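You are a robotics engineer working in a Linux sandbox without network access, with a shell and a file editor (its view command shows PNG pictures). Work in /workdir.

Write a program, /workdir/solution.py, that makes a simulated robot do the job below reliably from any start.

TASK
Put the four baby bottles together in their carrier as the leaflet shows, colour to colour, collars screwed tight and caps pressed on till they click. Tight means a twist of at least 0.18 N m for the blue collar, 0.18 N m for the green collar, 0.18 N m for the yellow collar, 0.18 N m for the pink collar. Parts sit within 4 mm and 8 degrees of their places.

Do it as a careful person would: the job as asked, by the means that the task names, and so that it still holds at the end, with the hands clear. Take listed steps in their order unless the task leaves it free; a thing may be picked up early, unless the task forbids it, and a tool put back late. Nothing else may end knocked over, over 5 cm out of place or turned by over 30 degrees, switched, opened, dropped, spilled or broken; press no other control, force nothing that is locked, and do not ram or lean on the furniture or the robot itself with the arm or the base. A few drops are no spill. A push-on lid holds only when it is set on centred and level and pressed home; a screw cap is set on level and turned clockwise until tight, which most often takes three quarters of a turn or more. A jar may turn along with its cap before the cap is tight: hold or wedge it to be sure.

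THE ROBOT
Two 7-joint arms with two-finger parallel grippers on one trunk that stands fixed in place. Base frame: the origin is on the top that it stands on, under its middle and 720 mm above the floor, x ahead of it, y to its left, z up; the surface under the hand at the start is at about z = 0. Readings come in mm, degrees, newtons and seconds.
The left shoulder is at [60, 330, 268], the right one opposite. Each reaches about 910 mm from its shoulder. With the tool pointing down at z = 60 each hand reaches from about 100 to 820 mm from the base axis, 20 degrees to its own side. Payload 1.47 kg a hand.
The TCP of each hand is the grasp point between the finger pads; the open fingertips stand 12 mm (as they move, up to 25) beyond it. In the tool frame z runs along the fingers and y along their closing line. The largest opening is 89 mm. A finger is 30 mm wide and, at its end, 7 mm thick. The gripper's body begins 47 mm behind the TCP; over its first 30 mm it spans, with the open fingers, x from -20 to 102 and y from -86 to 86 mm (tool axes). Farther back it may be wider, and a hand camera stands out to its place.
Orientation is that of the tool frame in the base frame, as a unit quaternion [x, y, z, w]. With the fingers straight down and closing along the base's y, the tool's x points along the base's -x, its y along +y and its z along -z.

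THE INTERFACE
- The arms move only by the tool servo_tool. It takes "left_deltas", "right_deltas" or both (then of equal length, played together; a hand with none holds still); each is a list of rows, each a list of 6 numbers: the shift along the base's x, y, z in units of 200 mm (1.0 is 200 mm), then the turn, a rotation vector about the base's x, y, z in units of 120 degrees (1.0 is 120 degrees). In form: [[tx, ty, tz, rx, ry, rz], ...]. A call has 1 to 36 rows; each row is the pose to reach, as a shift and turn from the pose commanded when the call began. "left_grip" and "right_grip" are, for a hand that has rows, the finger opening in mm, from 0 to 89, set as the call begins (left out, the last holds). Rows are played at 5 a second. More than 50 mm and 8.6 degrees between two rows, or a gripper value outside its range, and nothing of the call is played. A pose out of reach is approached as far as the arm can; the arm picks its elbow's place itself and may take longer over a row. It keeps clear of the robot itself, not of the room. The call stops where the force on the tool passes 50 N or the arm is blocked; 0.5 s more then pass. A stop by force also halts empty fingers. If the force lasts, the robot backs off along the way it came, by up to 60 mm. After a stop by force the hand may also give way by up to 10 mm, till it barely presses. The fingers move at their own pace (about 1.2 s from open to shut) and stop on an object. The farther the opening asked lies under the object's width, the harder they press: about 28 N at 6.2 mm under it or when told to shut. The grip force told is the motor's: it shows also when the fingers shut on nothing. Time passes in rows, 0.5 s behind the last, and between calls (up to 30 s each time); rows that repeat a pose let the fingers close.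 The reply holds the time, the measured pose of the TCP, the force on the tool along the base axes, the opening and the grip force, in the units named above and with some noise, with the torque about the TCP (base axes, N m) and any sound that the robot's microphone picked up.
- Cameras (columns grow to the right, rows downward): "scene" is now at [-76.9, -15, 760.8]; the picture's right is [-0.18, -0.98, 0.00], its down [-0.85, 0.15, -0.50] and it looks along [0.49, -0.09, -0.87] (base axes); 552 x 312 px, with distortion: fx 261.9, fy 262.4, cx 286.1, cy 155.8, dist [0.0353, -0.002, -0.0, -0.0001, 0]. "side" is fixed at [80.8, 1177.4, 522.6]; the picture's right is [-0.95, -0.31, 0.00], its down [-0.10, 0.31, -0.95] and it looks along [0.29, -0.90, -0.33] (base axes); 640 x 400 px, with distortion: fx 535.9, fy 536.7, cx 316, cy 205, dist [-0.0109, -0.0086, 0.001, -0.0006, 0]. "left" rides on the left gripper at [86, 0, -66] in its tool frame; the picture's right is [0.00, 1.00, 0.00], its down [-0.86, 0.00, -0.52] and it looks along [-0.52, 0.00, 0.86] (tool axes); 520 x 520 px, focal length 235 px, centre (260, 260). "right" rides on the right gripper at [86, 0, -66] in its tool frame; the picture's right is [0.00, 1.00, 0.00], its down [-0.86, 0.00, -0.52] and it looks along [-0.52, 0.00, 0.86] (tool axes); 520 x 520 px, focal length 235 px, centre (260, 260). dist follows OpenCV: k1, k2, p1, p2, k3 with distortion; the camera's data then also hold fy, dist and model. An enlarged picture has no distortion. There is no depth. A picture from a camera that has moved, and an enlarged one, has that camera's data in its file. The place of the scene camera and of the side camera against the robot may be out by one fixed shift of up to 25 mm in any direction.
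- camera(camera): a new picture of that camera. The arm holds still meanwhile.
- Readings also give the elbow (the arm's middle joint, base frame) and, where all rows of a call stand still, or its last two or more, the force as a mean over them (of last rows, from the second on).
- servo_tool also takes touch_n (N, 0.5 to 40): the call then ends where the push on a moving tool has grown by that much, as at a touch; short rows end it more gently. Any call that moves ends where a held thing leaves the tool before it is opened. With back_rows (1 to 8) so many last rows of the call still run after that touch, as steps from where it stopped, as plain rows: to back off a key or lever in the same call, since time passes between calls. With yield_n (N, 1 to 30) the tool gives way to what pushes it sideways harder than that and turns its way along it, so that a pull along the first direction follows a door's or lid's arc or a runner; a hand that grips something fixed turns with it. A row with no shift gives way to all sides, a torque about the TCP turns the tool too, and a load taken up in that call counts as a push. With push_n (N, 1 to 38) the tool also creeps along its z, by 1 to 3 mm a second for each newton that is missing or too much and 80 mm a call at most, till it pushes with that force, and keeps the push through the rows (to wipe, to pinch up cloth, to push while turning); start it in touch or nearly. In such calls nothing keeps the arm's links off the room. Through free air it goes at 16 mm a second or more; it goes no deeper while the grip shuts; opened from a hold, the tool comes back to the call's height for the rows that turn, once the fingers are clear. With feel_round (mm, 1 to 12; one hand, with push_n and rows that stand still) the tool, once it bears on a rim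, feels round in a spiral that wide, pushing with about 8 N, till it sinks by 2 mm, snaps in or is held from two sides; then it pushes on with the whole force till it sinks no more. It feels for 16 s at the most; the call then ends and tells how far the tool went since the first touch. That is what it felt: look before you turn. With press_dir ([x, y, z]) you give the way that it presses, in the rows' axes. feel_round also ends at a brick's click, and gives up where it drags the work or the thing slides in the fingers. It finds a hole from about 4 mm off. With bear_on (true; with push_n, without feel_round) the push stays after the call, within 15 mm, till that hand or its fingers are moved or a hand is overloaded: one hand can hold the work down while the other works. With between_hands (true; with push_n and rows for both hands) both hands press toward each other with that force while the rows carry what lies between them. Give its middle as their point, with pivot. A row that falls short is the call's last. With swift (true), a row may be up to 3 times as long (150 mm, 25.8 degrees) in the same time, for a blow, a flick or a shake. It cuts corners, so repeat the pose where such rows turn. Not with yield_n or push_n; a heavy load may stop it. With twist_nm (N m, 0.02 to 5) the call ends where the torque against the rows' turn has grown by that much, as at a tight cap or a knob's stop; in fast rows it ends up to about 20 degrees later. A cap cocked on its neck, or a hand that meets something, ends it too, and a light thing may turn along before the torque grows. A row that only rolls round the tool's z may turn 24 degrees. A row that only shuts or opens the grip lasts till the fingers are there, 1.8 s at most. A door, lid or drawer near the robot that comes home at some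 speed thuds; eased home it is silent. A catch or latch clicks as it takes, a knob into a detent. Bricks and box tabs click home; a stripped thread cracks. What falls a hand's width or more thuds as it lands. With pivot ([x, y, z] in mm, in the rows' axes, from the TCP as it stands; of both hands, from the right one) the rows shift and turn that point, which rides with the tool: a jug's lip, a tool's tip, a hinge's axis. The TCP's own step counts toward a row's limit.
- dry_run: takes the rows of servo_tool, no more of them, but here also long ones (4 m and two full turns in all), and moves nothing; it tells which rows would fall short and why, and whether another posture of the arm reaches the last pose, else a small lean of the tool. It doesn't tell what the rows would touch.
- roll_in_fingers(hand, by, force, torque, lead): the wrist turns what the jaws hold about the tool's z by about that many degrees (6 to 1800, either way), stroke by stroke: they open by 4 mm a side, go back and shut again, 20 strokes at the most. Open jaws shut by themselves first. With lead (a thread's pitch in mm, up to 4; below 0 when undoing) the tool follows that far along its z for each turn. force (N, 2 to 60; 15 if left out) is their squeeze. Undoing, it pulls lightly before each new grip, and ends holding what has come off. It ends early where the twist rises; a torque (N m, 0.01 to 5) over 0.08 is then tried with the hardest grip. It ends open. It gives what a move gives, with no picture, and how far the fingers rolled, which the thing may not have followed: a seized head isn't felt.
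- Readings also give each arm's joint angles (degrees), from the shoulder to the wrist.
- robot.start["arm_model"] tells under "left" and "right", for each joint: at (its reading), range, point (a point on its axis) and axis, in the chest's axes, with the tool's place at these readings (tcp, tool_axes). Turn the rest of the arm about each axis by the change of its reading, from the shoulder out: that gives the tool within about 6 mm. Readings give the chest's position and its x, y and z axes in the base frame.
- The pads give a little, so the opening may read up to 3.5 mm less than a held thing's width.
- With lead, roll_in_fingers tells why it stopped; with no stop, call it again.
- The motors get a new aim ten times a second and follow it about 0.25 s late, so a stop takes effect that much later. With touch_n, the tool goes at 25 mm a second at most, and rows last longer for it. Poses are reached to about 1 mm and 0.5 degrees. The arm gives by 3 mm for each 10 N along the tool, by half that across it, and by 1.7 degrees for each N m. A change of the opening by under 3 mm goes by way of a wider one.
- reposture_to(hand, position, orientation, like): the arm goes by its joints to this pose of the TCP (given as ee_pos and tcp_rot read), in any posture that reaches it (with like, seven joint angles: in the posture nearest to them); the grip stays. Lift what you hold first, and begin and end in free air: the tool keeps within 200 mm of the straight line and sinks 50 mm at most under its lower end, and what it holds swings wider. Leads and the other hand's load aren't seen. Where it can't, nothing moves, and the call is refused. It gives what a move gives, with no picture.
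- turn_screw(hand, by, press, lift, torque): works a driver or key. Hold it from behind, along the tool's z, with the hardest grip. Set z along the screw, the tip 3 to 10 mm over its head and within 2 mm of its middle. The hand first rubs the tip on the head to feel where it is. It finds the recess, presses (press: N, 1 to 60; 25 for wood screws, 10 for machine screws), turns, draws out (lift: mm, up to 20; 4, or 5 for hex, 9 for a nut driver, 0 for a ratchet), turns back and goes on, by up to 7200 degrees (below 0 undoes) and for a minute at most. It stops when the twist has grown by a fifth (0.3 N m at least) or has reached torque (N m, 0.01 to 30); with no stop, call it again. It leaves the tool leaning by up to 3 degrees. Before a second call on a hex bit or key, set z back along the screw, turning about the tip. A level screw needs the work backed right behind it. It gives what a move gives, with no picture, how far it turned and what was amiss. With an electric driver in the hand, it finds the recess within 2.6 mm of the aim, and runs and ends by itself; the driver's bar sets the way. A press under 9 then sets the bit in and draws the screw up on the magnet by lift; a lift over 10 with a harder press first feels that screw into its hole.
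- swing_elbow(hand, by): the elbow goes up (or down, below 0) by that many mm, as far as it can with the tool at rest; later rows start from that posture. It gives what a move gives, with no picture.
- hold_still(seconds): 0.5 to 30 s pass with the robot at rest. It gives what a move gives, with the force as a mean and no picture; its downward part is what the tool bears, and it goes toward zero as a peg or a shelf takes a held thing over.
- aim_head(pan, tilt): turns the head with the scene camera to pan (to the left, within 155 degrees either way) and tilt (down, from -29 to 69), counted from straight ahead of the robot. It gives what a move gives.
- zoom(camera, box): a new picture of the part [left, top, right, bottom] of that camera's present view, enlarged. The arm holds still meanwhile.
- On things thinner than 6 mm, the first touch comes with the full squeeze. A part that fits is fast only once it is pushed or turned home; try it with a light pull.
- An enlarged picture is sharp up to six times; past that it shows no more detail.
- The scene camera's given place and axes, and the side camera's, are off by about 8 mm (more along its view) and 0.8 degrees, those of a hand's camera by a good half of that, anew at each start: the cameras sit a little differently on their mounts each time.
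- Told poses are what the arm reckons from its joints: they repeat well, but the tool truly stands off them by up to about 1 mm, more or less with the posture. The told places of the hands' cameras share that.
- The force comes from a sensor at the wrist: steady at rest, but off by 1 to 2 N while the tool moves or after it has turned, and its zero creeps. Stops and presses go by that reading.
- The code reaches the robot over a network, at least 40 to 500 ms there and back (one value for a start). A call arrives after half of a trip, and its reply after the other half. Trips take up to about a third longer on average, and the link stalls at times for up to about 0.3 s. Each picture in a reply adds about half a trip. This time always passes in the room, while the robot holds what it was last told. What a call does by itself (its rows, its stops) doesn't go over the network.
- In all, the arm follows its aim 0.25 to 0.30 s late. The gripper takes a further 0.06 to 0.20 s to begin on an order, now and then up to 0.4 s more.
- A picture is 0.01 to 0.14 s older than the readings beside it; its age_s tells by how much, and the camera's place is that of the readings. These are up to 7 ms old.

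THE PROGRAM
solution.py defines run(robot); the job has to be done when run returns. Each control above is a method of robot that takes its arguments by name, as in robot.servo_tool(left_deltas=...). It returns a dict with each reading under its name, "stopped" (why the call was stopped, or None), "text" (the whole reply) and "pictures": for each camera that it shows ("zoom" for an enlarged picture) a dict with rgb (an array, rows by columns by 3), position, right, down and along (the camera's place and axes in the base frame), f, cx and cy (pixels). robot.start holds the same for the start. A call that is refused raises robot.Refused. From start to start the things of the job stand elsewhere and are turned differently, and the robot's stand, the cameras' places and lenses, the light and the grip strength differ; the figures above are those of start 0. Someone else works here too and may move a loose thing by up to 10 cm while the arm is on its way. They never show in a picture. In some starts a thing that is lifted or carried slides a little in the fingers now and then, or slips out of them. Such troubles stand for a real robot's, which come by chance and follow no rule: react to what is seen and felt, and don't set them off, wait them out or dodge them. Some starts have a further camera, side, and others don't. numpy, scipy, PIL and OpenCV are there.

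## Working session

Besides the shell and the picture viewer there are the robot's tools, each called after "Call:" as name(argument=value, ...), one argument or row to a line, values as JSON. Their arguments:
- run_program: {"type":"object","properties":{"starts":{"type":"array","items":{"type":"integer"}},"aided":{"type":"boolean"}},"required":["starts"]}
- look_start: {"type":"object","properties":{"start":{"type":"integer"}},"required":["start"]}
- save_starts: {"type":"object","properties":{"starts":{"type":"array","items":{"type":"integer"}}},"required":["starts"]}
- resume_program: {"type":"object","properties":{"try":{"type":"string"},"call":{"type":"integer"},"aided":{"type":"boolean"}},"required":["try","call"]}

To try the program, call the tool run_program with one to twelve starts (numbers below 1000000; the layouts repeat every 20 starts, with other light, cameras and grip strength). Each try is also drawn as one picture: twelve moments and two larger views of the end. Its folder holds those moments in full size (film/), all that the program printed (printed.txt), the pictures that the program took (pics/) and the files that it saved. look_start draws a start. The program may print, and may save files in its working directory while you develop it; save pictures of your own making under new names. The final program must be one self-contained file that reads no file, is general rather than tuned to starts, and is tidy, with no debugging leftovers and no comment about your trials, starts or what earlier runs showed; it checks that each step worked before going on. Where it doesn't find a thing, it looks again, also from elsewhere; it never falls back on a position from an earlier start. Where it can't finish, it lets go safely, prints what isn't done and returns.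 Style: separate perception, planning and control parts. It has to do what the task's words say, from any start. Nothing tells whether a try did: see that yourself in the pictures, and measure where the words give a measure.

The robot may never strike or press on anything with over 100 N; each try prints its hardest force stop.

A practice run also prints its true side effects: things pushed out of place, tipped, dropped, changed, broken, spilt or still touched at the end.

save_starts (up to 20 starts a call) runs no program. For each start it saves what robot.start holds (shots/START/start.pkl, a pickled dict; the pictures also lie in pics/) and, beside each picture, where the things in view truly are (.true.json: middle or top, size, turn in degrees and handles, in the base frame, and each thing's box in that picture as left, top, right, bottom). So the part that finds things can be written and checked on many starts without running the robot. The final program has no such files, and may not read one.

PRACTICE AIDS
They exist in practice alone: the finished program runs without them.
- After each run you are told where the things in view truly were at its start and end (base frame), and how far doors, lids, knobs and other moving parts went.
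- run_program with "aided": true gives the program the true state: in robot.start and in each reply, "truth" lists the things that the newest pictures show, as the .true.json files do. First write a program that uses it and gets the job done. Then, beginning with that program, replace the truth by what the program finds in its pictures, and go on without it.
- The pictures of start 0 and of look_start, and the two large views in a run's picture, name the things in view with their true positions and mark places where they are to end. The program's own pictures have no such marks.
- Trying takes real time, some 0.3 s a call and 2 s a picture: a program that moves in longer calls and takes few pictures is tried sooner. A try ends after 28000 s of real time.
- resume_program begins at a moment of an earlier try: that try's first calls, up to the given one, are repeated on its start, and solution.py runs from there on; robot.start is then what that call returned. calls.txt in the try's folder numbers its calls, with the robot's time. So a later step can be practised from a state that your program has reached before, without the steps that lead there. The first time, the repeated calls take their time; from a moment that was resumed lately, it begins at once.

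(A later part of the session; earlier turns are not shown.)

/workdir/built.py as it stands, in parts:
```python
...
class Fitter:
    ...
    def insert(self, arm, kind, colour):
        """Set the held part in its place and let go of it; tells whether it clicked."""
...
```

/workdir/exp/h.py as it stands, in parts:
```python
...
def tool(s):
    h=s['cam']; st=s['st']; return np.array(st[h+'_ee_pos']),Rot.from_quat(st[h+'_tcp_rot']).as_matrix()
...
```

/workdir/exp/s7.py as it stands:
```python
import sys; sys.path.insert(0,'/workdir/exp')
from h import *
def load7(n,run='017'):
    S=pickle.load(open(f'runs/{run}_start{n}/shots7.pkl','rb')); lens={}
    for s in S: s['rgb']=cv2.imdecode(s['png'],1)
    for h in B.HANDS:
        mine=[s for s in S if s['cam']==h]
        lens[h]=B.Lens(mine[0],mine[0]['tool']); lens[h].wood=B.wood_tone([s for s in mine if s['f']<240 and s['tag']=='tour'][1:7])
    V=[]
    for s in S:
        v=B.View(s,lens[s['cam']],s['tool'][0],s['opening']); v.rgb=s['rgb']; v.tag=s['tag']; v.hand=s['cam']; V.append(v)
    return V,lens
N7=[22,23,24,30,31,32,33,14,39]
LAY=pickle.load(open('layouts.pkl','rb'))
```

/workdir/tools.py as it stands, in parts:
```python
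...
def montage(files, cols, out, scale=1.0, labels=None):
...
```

View /workdir/view/a.png

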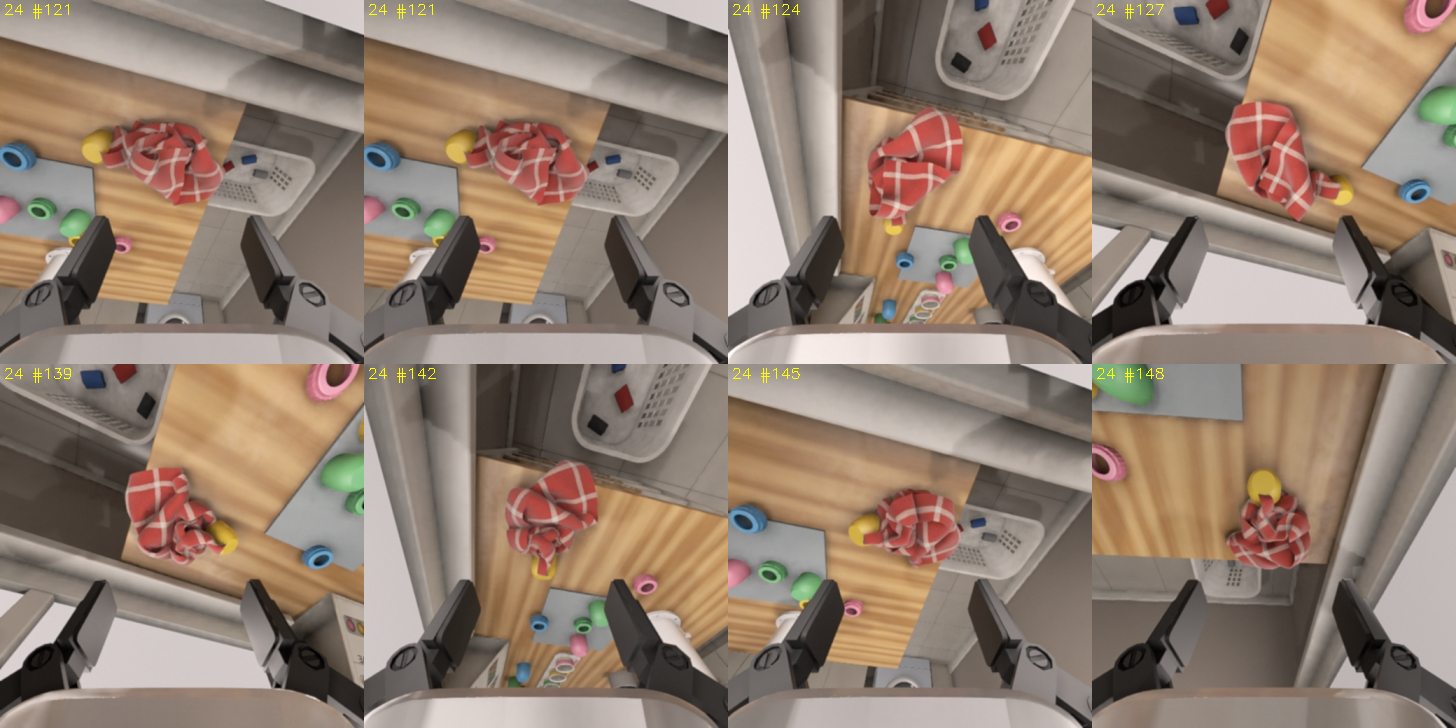

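```bash
cd /workdir && cat exp/h.py; cat > exp/tw8.py <<'E'
import sys; sys.path.insert(0,'/workdir/exp')
from s7 import *
import tools
ims=[];lab=[]
for n in (24,33,22,30,32,23):
    V,l=load7(n)
    H=[v for v in V if v.tag=='hover']
    print(n,[(round(v.focal),v.tool[0].round()) for v in H])
    for v in [v for v in H if v.focal>300][:2]: ims.append(v.rgb); lab.append(n)
tools.montage(ims,4,'view/a.png',0.7,lab)
E
python exp/tw8.py
```

```text
import sys, pickle, numpy as np, cv2, time
sys.path.insert(0,'/workdir')
import built as B, tools
from scipy.spatial.transform import Rotation as Rot
np.set_printoptions(precision=2,suppress=True,linewidth=200)
def tool(s):
    h=s['cam']; st=s['st']; return np.array(st[h+'_ee_pos']),Rot.from_quat(st[h+'_tcp_rot']).as_matrix()
def mkview(s,lens):
    v=B.View(s,lens,tool(s)[0],s['st'][s['cam']+'_gripper_width']); v.rgb=s['rgb']; return v
def load(path):
    S=pickle.load(open(path,'rb')); lens={}
    for h in B.HANDS:
        mine=[s for s in S if s['cam']==h]
        if not mine: continue
        lens[h]=B.Lens(mine[0],tool(mine[0])); lens[h].wood=B.wood_tone([s for s in mine if s['f']<240][:5] or mine)
    S=[s for s in S if s['cam'] in lens]
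    return S,[mkview(s,lens[s['cam']]) for s in S],lens
def draw(v,bodies,others=(),scale=1,spacing=2.0,mask=True):
    im=cv2.resize(v.rgb,None,fx=scale,fy=scale,interpolation=cv2.INTER_CUBIC).copy()
    if mask:
        c,_=cv2.findContours(cv2.resize(1-v.open,None,fx=scale,fy=scale,interpolation=cv2.INTER_NEAREST),cv2.RETR_LIST,cv2.CHAIN_APPROX_NONE); cv2.drawContours(im,c,-1,(90,0,160),1)
    for b in bodies:
        e=b.edges(v.eye,spacing); e=e[~B.blocked(e.points,v.eye,[o for o in others if o is not b])]
        for p,k in zip((v.project(e.points)+.5)*scale-.5,e.paint):
            if abs(p).max()<5000: cv2.circle(im,(int(p[0]*16),int(p[1]*16)),14,(255,0,0) if k>=0 else (0,255,255),-1,cv2.LINE_AA,4)
    return im
import glob,os
RUNS=sorted(glob.glob('runs/01[12]_start*/shots.pkl'),key=lambda p:int(p.split('start')[1].split('/')[0]))
def num(p): return int(p.split('start')[1].split('/')[0])
def calibrated(path,fresh=False):
    S,V,lens=load(path); f=path.replace('shots.pkl','cal.pkl')
    if os.path.exists(f) and not fresh:
        err,o,fr,col=pickle.load(open(f,'rb')); c=B.Carrier(o,fr,col)
        for h in lens: lens[h].error=err[h]
        for v in V: v.remount()
    else:
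        W=[v for s,v in zip(S,V) if 'thing' not in s]
        c=B.find_carrier([v for v in W if v.focal<240]); c=B.calibrate(W,c,[])
        for v in V: v.remount()
        pickle.dump(({h:lens[h].error for h in lens},c.origin,c.frame,c.colours),open(f,'wb'))
    return S,V,lens,c
def topart(t):
    n=t['name']; kind='teat' if 'teat' in n else 'cap' if 'cap' in n else 'collar' if 'collar' in n else 'bottle' if 'baby' in n else None
    if kind: return B.Part(kind,'amber' if kind=='teat' else n.split()[0],np.array(t['centre'])-B.UP*B.SHAPES[kind].height/2)
LAY=pickle.load(open('/workdir/layouts.pkl','rb'))
24 []
33 []
22 []
30 []
32 []
23 []Traceback (most recent call last):
  File "/workdir/exp/tw8.py", line 10, in <module>
    tools.montage(ims,4,'view/a.png',0.7,lab)
    ~~~~~~~~~~~~~^^^^^^^^^^^^^^^^^^^^^^^^^^^^
  File "/workdir/tools.py", line 6, in montage
    h=max(i.shape[0] for i in ims); w=max(i.shape[1] for i in ims)
ValueError: max() iterable argument is empty
```

View /workdir/view/a.png

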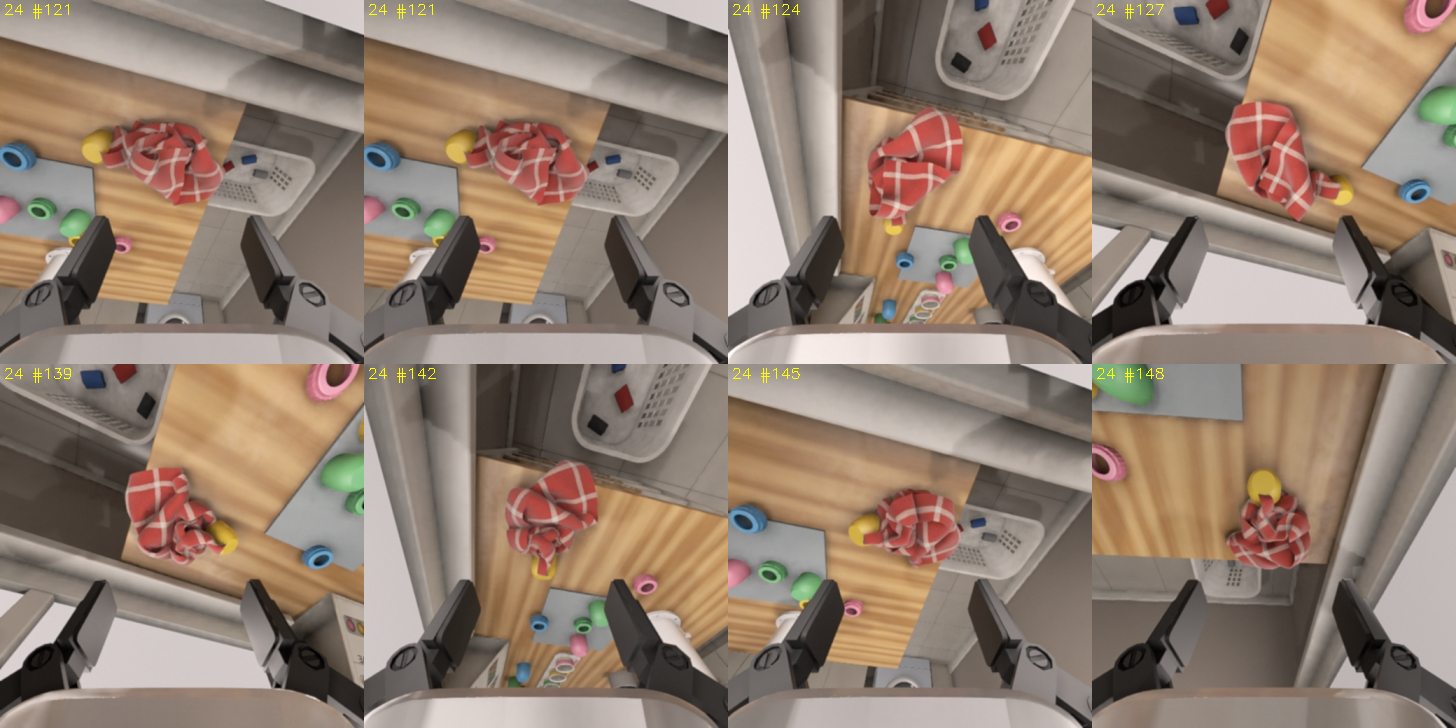

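```bash
cd /workdir && cat > exp/tw8.py <<'E'
import sys; sys.path.insert(0,'/workdir/exp')
from s7 import *
import tools
ims=[];lab=[]
for n in (24,33,22,30,32,23):
    V,l=load7(n)
    H=[v for v in V if v.tag.startswith('hover')]
    print(n,sorted({v.tag for v in V}),[(round(v.focal),v.tool[0].round()) for v in H][:4])
    for v in [v for v in H if v.focal>300][:2]: ims.append(v.rgb); lab.append(n)
if ims: tools.montage(ims,4,'view/a.png',0.7,lab)
E
python exp/tw8.py; cat exp/e7.py | head -50
```

```text
_SH = []; _TAG = ["tour"]
_view = Arm.view
def _rview(s, picture):
    p = {k: v for k, v in picture.items() if k != "rgb"}
    _SH.append(dict(p, png=cv2.imencode(".png", picture["rgb"])[1], cam=s.hand, tag=_TAG[0], tool=tuple(s.pose), opening=s.opening, truth=_S["truth"]))
    return _view(s, picture)
Arm.view = _rview
def assemble(table, fitter):
    mover = fitter.mover
    def hover(part, hand, yaws):
        arm = mover.use(hand); base = mover.planner.chains[hand].base
        grip = next(upright_grips(part))
        for yaw in yaws:
            pose = grip.near(part.upright(), Pose.facing(part.middle, bearing(part.middle - base) + yaw).rotation).backed(STAND_OFF)
            try:
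                if mover.travel(arm, pose, round(grip.width + 14)):
                    _TAG[0] = ("hover", part.kind, part.colour, part.origin, part.axis)
                    arm.zoom(around(part, 30)); arm.look()
            except Mishap: pass
    for hand in ("left", "right"):
        arm = mover.use(hand); base = mover.planner.chains[hand].base; place = table.carrier.middle
        azimuth, radius = bearing(place - base), np.linalg.norm((place - base)[:2])
        for yaw, height in zip(azimuth + np.array([305, 225, 135, 55]), (215, 215, 215, 215)):
            pose = Pose.facing(base + np.clip(radius, 260, 640) * heading(azimuth) - 40 * heading(yaw) + height * UP, yaw)
            if mover.travel(arm, pose, 88):
                _TAG[0] = "circle"
                arm.look(); arm.zoom(np.concatenate([[table.carrier.well(c) for c in COLOURS] + 55 * heading(a) for a in range(0, 360, 90)]))
        if hand == "left":
            for part in sorted((p for p in table.loose if p.kind == "teat" and p.tilt < 20), key=lambda p: np.linalg.norm(p.middle - [380, 100, 0]))[:2]: hover(part, hand, (220, 110))
    cloth = TableGrid.points(0.0)[table.ground.heights > 20]
    for part in table.loose:
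        gap = np.linalg.norm((cloth - part.middle)[:, :2], axis=1).min() if len(cloth) else 999
        if gap < 100: _L("GAP", _P(part), gap)
        if gap < 55: hover(part, "right", (280, 200, 120))
    for part in sorted((p for p in table.loose if p.kind == "collar"), key=lambda p: np.linalg.norm(p.middle - [350, -200, 0]))[:1]: hover(part, "right", (220, 110))
    _pk.dump(_SH, open("shots7.pkl", "wb"))Traceback (most recent call last):
  File "/workdir/exp/tw8.py", line 7, in <module>
    H=[v for v in V if v.tag.startswith('hover')]
                       ^^^^^^^^^^^^^^^^
AttributeError: 'tuple' object has no attribute 'startswith'
```

```bash
cd /workdir && cat > exp/tw8.py <<'E'
import sys; sys.path.insert(0,'/workdir/exp')
from s7 import *
import tools
ims=[];lab=[]
for n in (24,33,22,30,32,23):
    V,l=load7(n)
    H=[v for v in V if v.tag[0]=='hover' and v.hand=='right' and v.focal>300]
    print(n,[(v.tag[1:3]) for v in H])
    for v in H[:3] if n in (24,33) else H[:3:2][:2 if n!=23 else 1][:2 if n!=32 else 1]: ims.append(v.rgb); lab.append(n)
if ims: tools.montage(ims,4,'view/a.png',0.7,lab)
E
python exp/tw8.py
```

```text
24 [('cap', 'yellow'), ('cap', 'yellow'), ('cap', 'yellow'), ('collar', 'blue'), ('collar', 'blue')]
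33 [('collar', 'green'), ('collar', 'green'), ('collar', 'green'), ('collar', 'blue'), ('collar', 'blue')]
22 [('collar', 'pink'), ('collar', 'pink'), ('collar', 'pink'), ('collar', 'blue'), ('collar', 'blue')]
30 [('collar', 'pink'), ('collar', 'pink'), ('collar', 'pink'), ('collar', 'yellow'), ('collar', 'yellow')]
32 [('collar', 'pink'), ('collar', 'pink'), ('collar', 'pink'), ('collar', 'blue'), ('collar', 'blue')]
23 [('cap', 'yellow'), ('cap', 'yellow'), ('cap', 'yellow'), ('cap', 'pink'), ('cap', 'pink'), ('cap', 'pink'), ('collar', 'yellow'), ('collar', 'yellow')]
```

View /workdir/view/a.png

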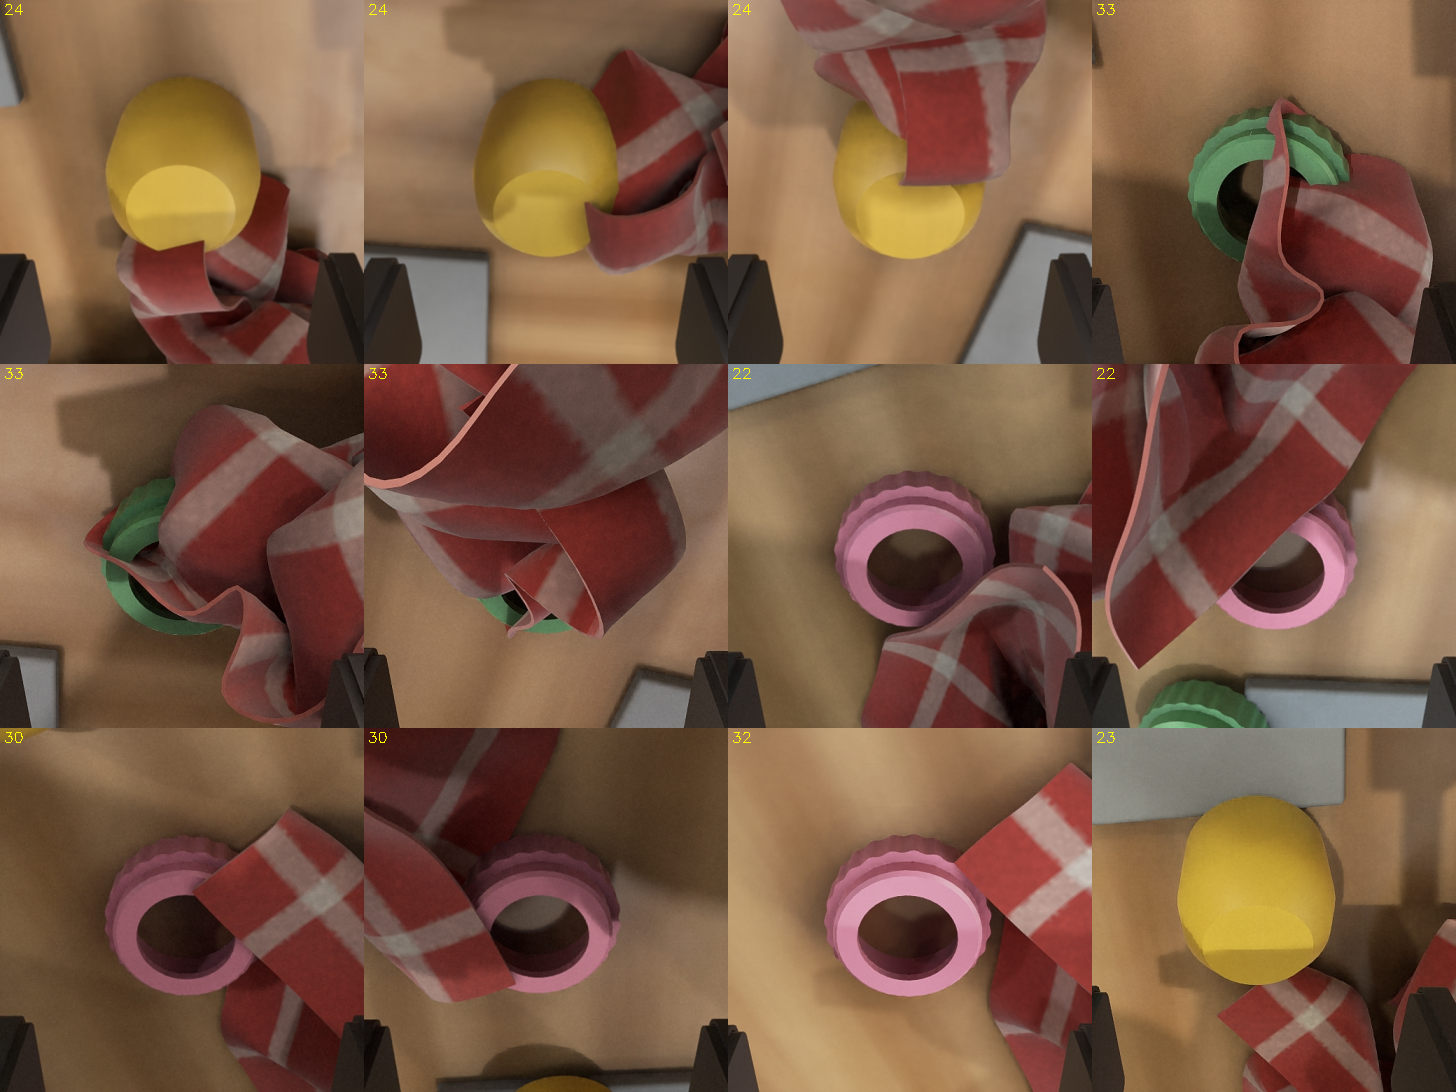

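```bash
cd /workdir && ./lg 018_start39 90 135 | grep -v "right_grip: 88" | cut -c1-170; ./pv 018_start39 80 83 86 89 103 106 109 112 125 128 131 134
```

```text
#90 [124] trace_towel -> 4 views, middle [ 526.9 -649.4 0. ] cells 1679 box [ 524. -638. 0.]
#90 [124] _find -> 24 views, gone [] [0.84, 0.83, 0.57, 0.88, 0.84, 0.71, 0.89, 0.82, 0.64, 0.87, 0.68, 0.72, 0.72, 0.63, 0.59]
#90 [124] survey -> carrier [372.3 -69.9 0. ] 90.3 leaflet [534.6 -54.5 0. ] missing [(collar, pink)] [(left, array([-4.1, 1.3, 9.7]), array([ 0.1, -0.2, 0.2])), (right, 
 blue collar [ 485.1 -276.3 15.8] t11.3 ERR [-0.9 -0.3 0.8] tilt 13
 pink cap [ 508.5 -464. 26.6] t9.1 ERR [-0.5 0. -0.4] tilt 11
#90 [124] NEAR yellow collar [ 399. -603.3 10.1] t1.3 ERR [ 0. -0.3 0.1] tilt 0 46.82004397703793 [(collar, pink)]
#90 [124] fold [ 556. -512. 0.] [-14.5 -68.5 0. ]
#90 [124] fold -> right [ 556. -524. 24.2] [158.6 0. 0. ]
#90 [124] straighten right drift 59
#92 [132] r 4 {} [ 473.5 -645.3 309.7] [21. 0. 0.] F [0.3, -0.2, 0.0] Mz 0.0 w 88.8
#93 [134] r 0 {} reposture_to [ 473.5 -645.4 309.8] [21. 0. -0.] F [-0.1, -0.5, 0.2] Mz 0.0 w 88.8
#93 [134] straighten -> True
#95 [139] r 21 {right_grip: 36.0} [ 555.7 -524. 113.5] [158. 0. -0.] F [0.2, 0.0, -0.1] Mz 0.03 w 35.6
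#96 [143] r 13 {touch_n: 5} [ 556.4 -524.2 43.6] [159. -0. 0.] F [0.3, -0.5, -0.2] Mz 0.0 w 35.6 stopped in row 11: touch
#97 [146] r 8 {push_n: 7, right_grip: 0.0} [ 558. -524.9 25.7] [159. 0. 0.] F [-1.7, 0.0, 8.4] Mz 0.0 w 0.0
#98 [147] r 3 {} [ 556.3 -523.6 60.3] [159. -0. 0.] F [0.0, -0.3, -0.3] Mz 0.0 w 0.0
#99 [149] r 5 {} [ 541. -592.7 114.8] [159. 0. 0.] F [0.4, -0.4, -0.1] Mz 0.0 w 0.0
#100 [151] r 7 {touch_n: 3} [ 541.4 -592.8 68.8] [159. 0. 0.] F [-0.4, 0.3, 0.0] Mz 0.0 w 0.0
#101 [153] r 1 {right_grip: 46.0} [ 541.5 -592.7 68.9] [159. 0. 0.] F [-0.4, 0.2, 0.2] Mz 0.0 w 46.4
#102 [155] r 4 {} [ 541.8 -592.1 154.8] [158. -0. 0.] F [-0.3, 0.3, 0.2] Mz 0.0 w 46.4
#114 [170] trace_towel -> 4 views, middle [ 526.5 -647.2 0. ] cells 1740 box [ 524. -636. 0.]
#114 [170] _find -> 4 views, gone []
#114 [170] SHIFT [-0.4 2.2 0. ]
#114 [170] NEAR yellow collar [ 399. -603.3 10.1] t1.3 ERR [ 0. -0.3 0.1] tilt 0 46.82004397703793 [(collar, pink)]
#114 [170] fold [ 548. -508. 0.] [-10.3 -69.2 0. ]
#114 [170] fold -> right [ 552. -516. 24.2] [129.3 0. 0. ]
#116 [175] r 18 {right_grip: 36.0} [ 552.3 -516.2 114.3] [129. 0. -0.] F [-0.4, 0.2, 0.4] Mz 0.0 w 35.6
#117 [179] r 13 {touch_n: 5} [ 552.7 -516.9 26.2] [129. -0. -0.] F [0.3, 0.5, 1.1] Mz 0.0 w 35.6 stopped in row 13: touch
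#118 [182] r 8 {push_n: 7, right_grip: 0.0} [ 554. -516.7 26.5] [129. -0. 0.] F [-0.1, 0.9, 6.6] Mz -0.01 w 2.4
#119 [184] r 3 {} [ 552.1 -517.1 61.7] [129. -0. -0.] F [0.1, -0.2, -0.1] Mz 0.01 w 2.4
#120 [185] r 5 {} [ 541.9 -585.2 114.5] [129. -0. 0.] F [0.3, 0.3, -0.1] Mz 0.01 w 2.4
#121 [188] r 7 {touch_n: 3} [ 542.2 -585.4 73. ] [130. 0. -0.] F [0.1, -0.8, 0.7] Mz 0.01 w 2.4 stopped in row 7: touch
#122 [190] r 1 {right_grip: 46.0} [ 542.3 -585.6 73.9] [130. -0. -0.] F [0.1, -0.4, 1.8] Mz 0.01 w 45.6
#123 [191] r 4 {} [ 541.1 -585. 153.2] [129. 0. 0.] F [0.5, -0.2, -0.1] Mz 0.0 w 45.6
#135 [206] trace_towel -> 4 views, middle [ 527.5 -655.8 0. ] cells 1670 box [ 528. -654. 0.]
#135 [206] _find -> 4 views, gone [] 0.54 pink collar [ 560.2 -561. 25.8] t92.3 ERR [-3.8 -2. 0.8] tilt 97
#135 [206] SHIFT [ 0.6 -6.3 0. ]
```

View /workdir/view/a.png

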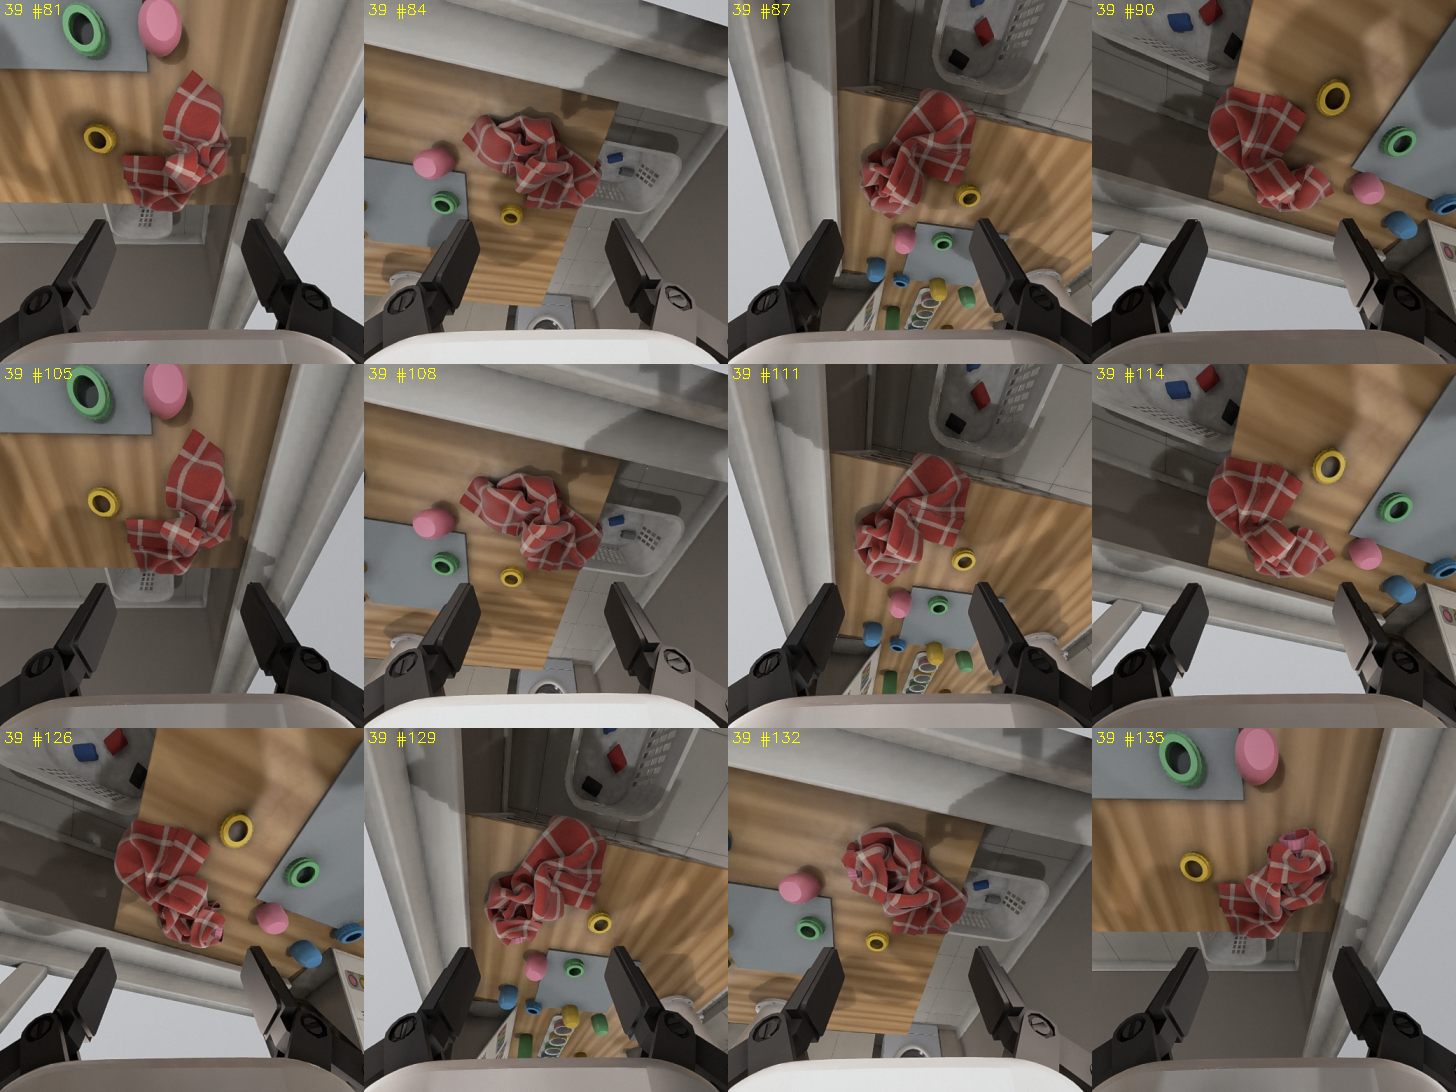

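```bash
cd /workdir; for d in runs/01[3-8]_*; do echo -n "$d $(stat -c %y $d/film.png 2>/dev/null| cut -c12-19) "; tail -1 $d/printed.txt | cut -c1-100; done; nproc; free -m
```

```text
runs/013_start0 00:00:00 calls 91 pics 31 clock 119 real 212 cpu 13 MB 383 cpus 2
runs/014_start0 00:00:00 calls 1056 pics 89 clock 1849 real 4095 cpu 60 MB 382 cpus 2
runs/014_start3 00:00:00 calls 662 pics 102 clock 1138 real 2065 cpu 78 MB 379 cpus 2
runs/015_start0 00:00:00 calls 493 pics 98 clock 770 real 1548 cpu 68 MB 384 cpus 2
runs/015_start1 00:00:00 calls 469 pics 92 clock 793 real 1618 cpu 60 MB 382 cpus 2
runs/015_start10 00:00:00 calls 603 pics 138 clock 1103 real 1835 cpu 176 MB 382 cpus 2
runs/015_start3 00:00:00 calls 439 pics 87 clock 736 real 1525 cpu 54 MB 379 cpus 2
runs/015_start5 00:00:00 calls 633 pics 133 clock 1103 real 2213 cpu 81 MB 378 cpus 2
runs/015_start9 00:00:00 calls 497 pics 97 clock 928 real 1744 cpu 90 MB 373 cpus 2
runs/016_start10 00:00:00 calls 630 pics 149 clock 1304 real 2196 cpu 356 MB 379 cpus 2
runs/016_start11 00:00:00 calls 455 pics 93 clock 826 real 1684 cpu 124 MB 383 cpus 2
runs/016_start14 00:00:00 calls 583 pics 119 clock 1084 real 1964 cpu 206 MB 362 cpus 2
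runs/016_start16 00:00:00 calls 631 pics 132 clock 1506 real 2778 cpu 391 MB 369 cpus 2
runs/016_start17 00:00:00 calls 479 pics 91 clock 947 real 1828 cpu 136 MB 371 cpus 2
runs/016_start2 00:00:00 calls 643 pics 142 clock 1308 real 3249 cpu 351 MB 371 cpus 2
runs/016_start4 00:00:00 calls 534 pics 106 clock 1010 real 2269 cpu 156 MB 371 cpus 2
runs/016_start6 00:00:00 calls 490 pics 91 clock 904 real 1867 cpu 158 MB 379 cpus 2
runs/016_start8 00:00:00 calls 483 pics 89 clock 887 real 1833 cpu 128 MB 371 cpus 2
runs/017_start14 00:00:00 calls 116 pics 47 clock 188 real 270 cpu 14 MB 370 cpus 2
runs/017_start22 00:00:00 calls 135 pics 54 clock 179 real 253 cpu 11 MB 380 cpus 2
runs/017_start23 00:00:00 calls 142 pics 61 clock 188 real 286 cpu 16 MB 391 cpus 2
runs/017_start24 00:00:00 calls 126 pics 54 clock 154 real 259 cpu 15 MB 382 cpus 2
runs/017_start30 00:00:00 calls 133 pics 55 clock 211 real 328 cpu 19 MB 394 cpus 2
runs/017_start31 00:00:00 calls 123 pics 52 clock 193 real 320 cpu 39 MB 378 cpus 2
runs/017_start32 00:00:00 calls 126 pics 54 clock 179 real 261 cpu 15 MB 382 cpus 2
runs/017_start33 00:00:00 calls 129 pics 54 clock 208 real 306 cpu 18 MB 377 cpus 2
runs/017_start39 00:00:00 calls 195 pics 79 clock 290 real 464 cpu 36 MB 534 cpus 2
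runs/018_start22 00:00:00 calls 112 pics 36 clock 165 real 246 cpu 15 MB 449 cpus 2
runs/018_start24 00:00:00 calls 171 pics 56 clock 219 real 402 cpu 21 MB 496 cpus 2
runs/018_start30 00:00:00 calls 115 pics 36 clock 188 real 270 cpu 12 MB 449 cpus 2
runs/018_start33 00:00:00 calls 169 pics 56 clock 273 real 465 cpu 22 MB 465 cpus 2
runs/018_start39 00:00:00 calls 137 pics 40 clock 212 real 363 cpu 13 MB 421 cpus 2
2
               total        used        free      shared  buff/cache   available
Mem:            3984         372        3342          13         500        3612
Swap:              0           0           0
```

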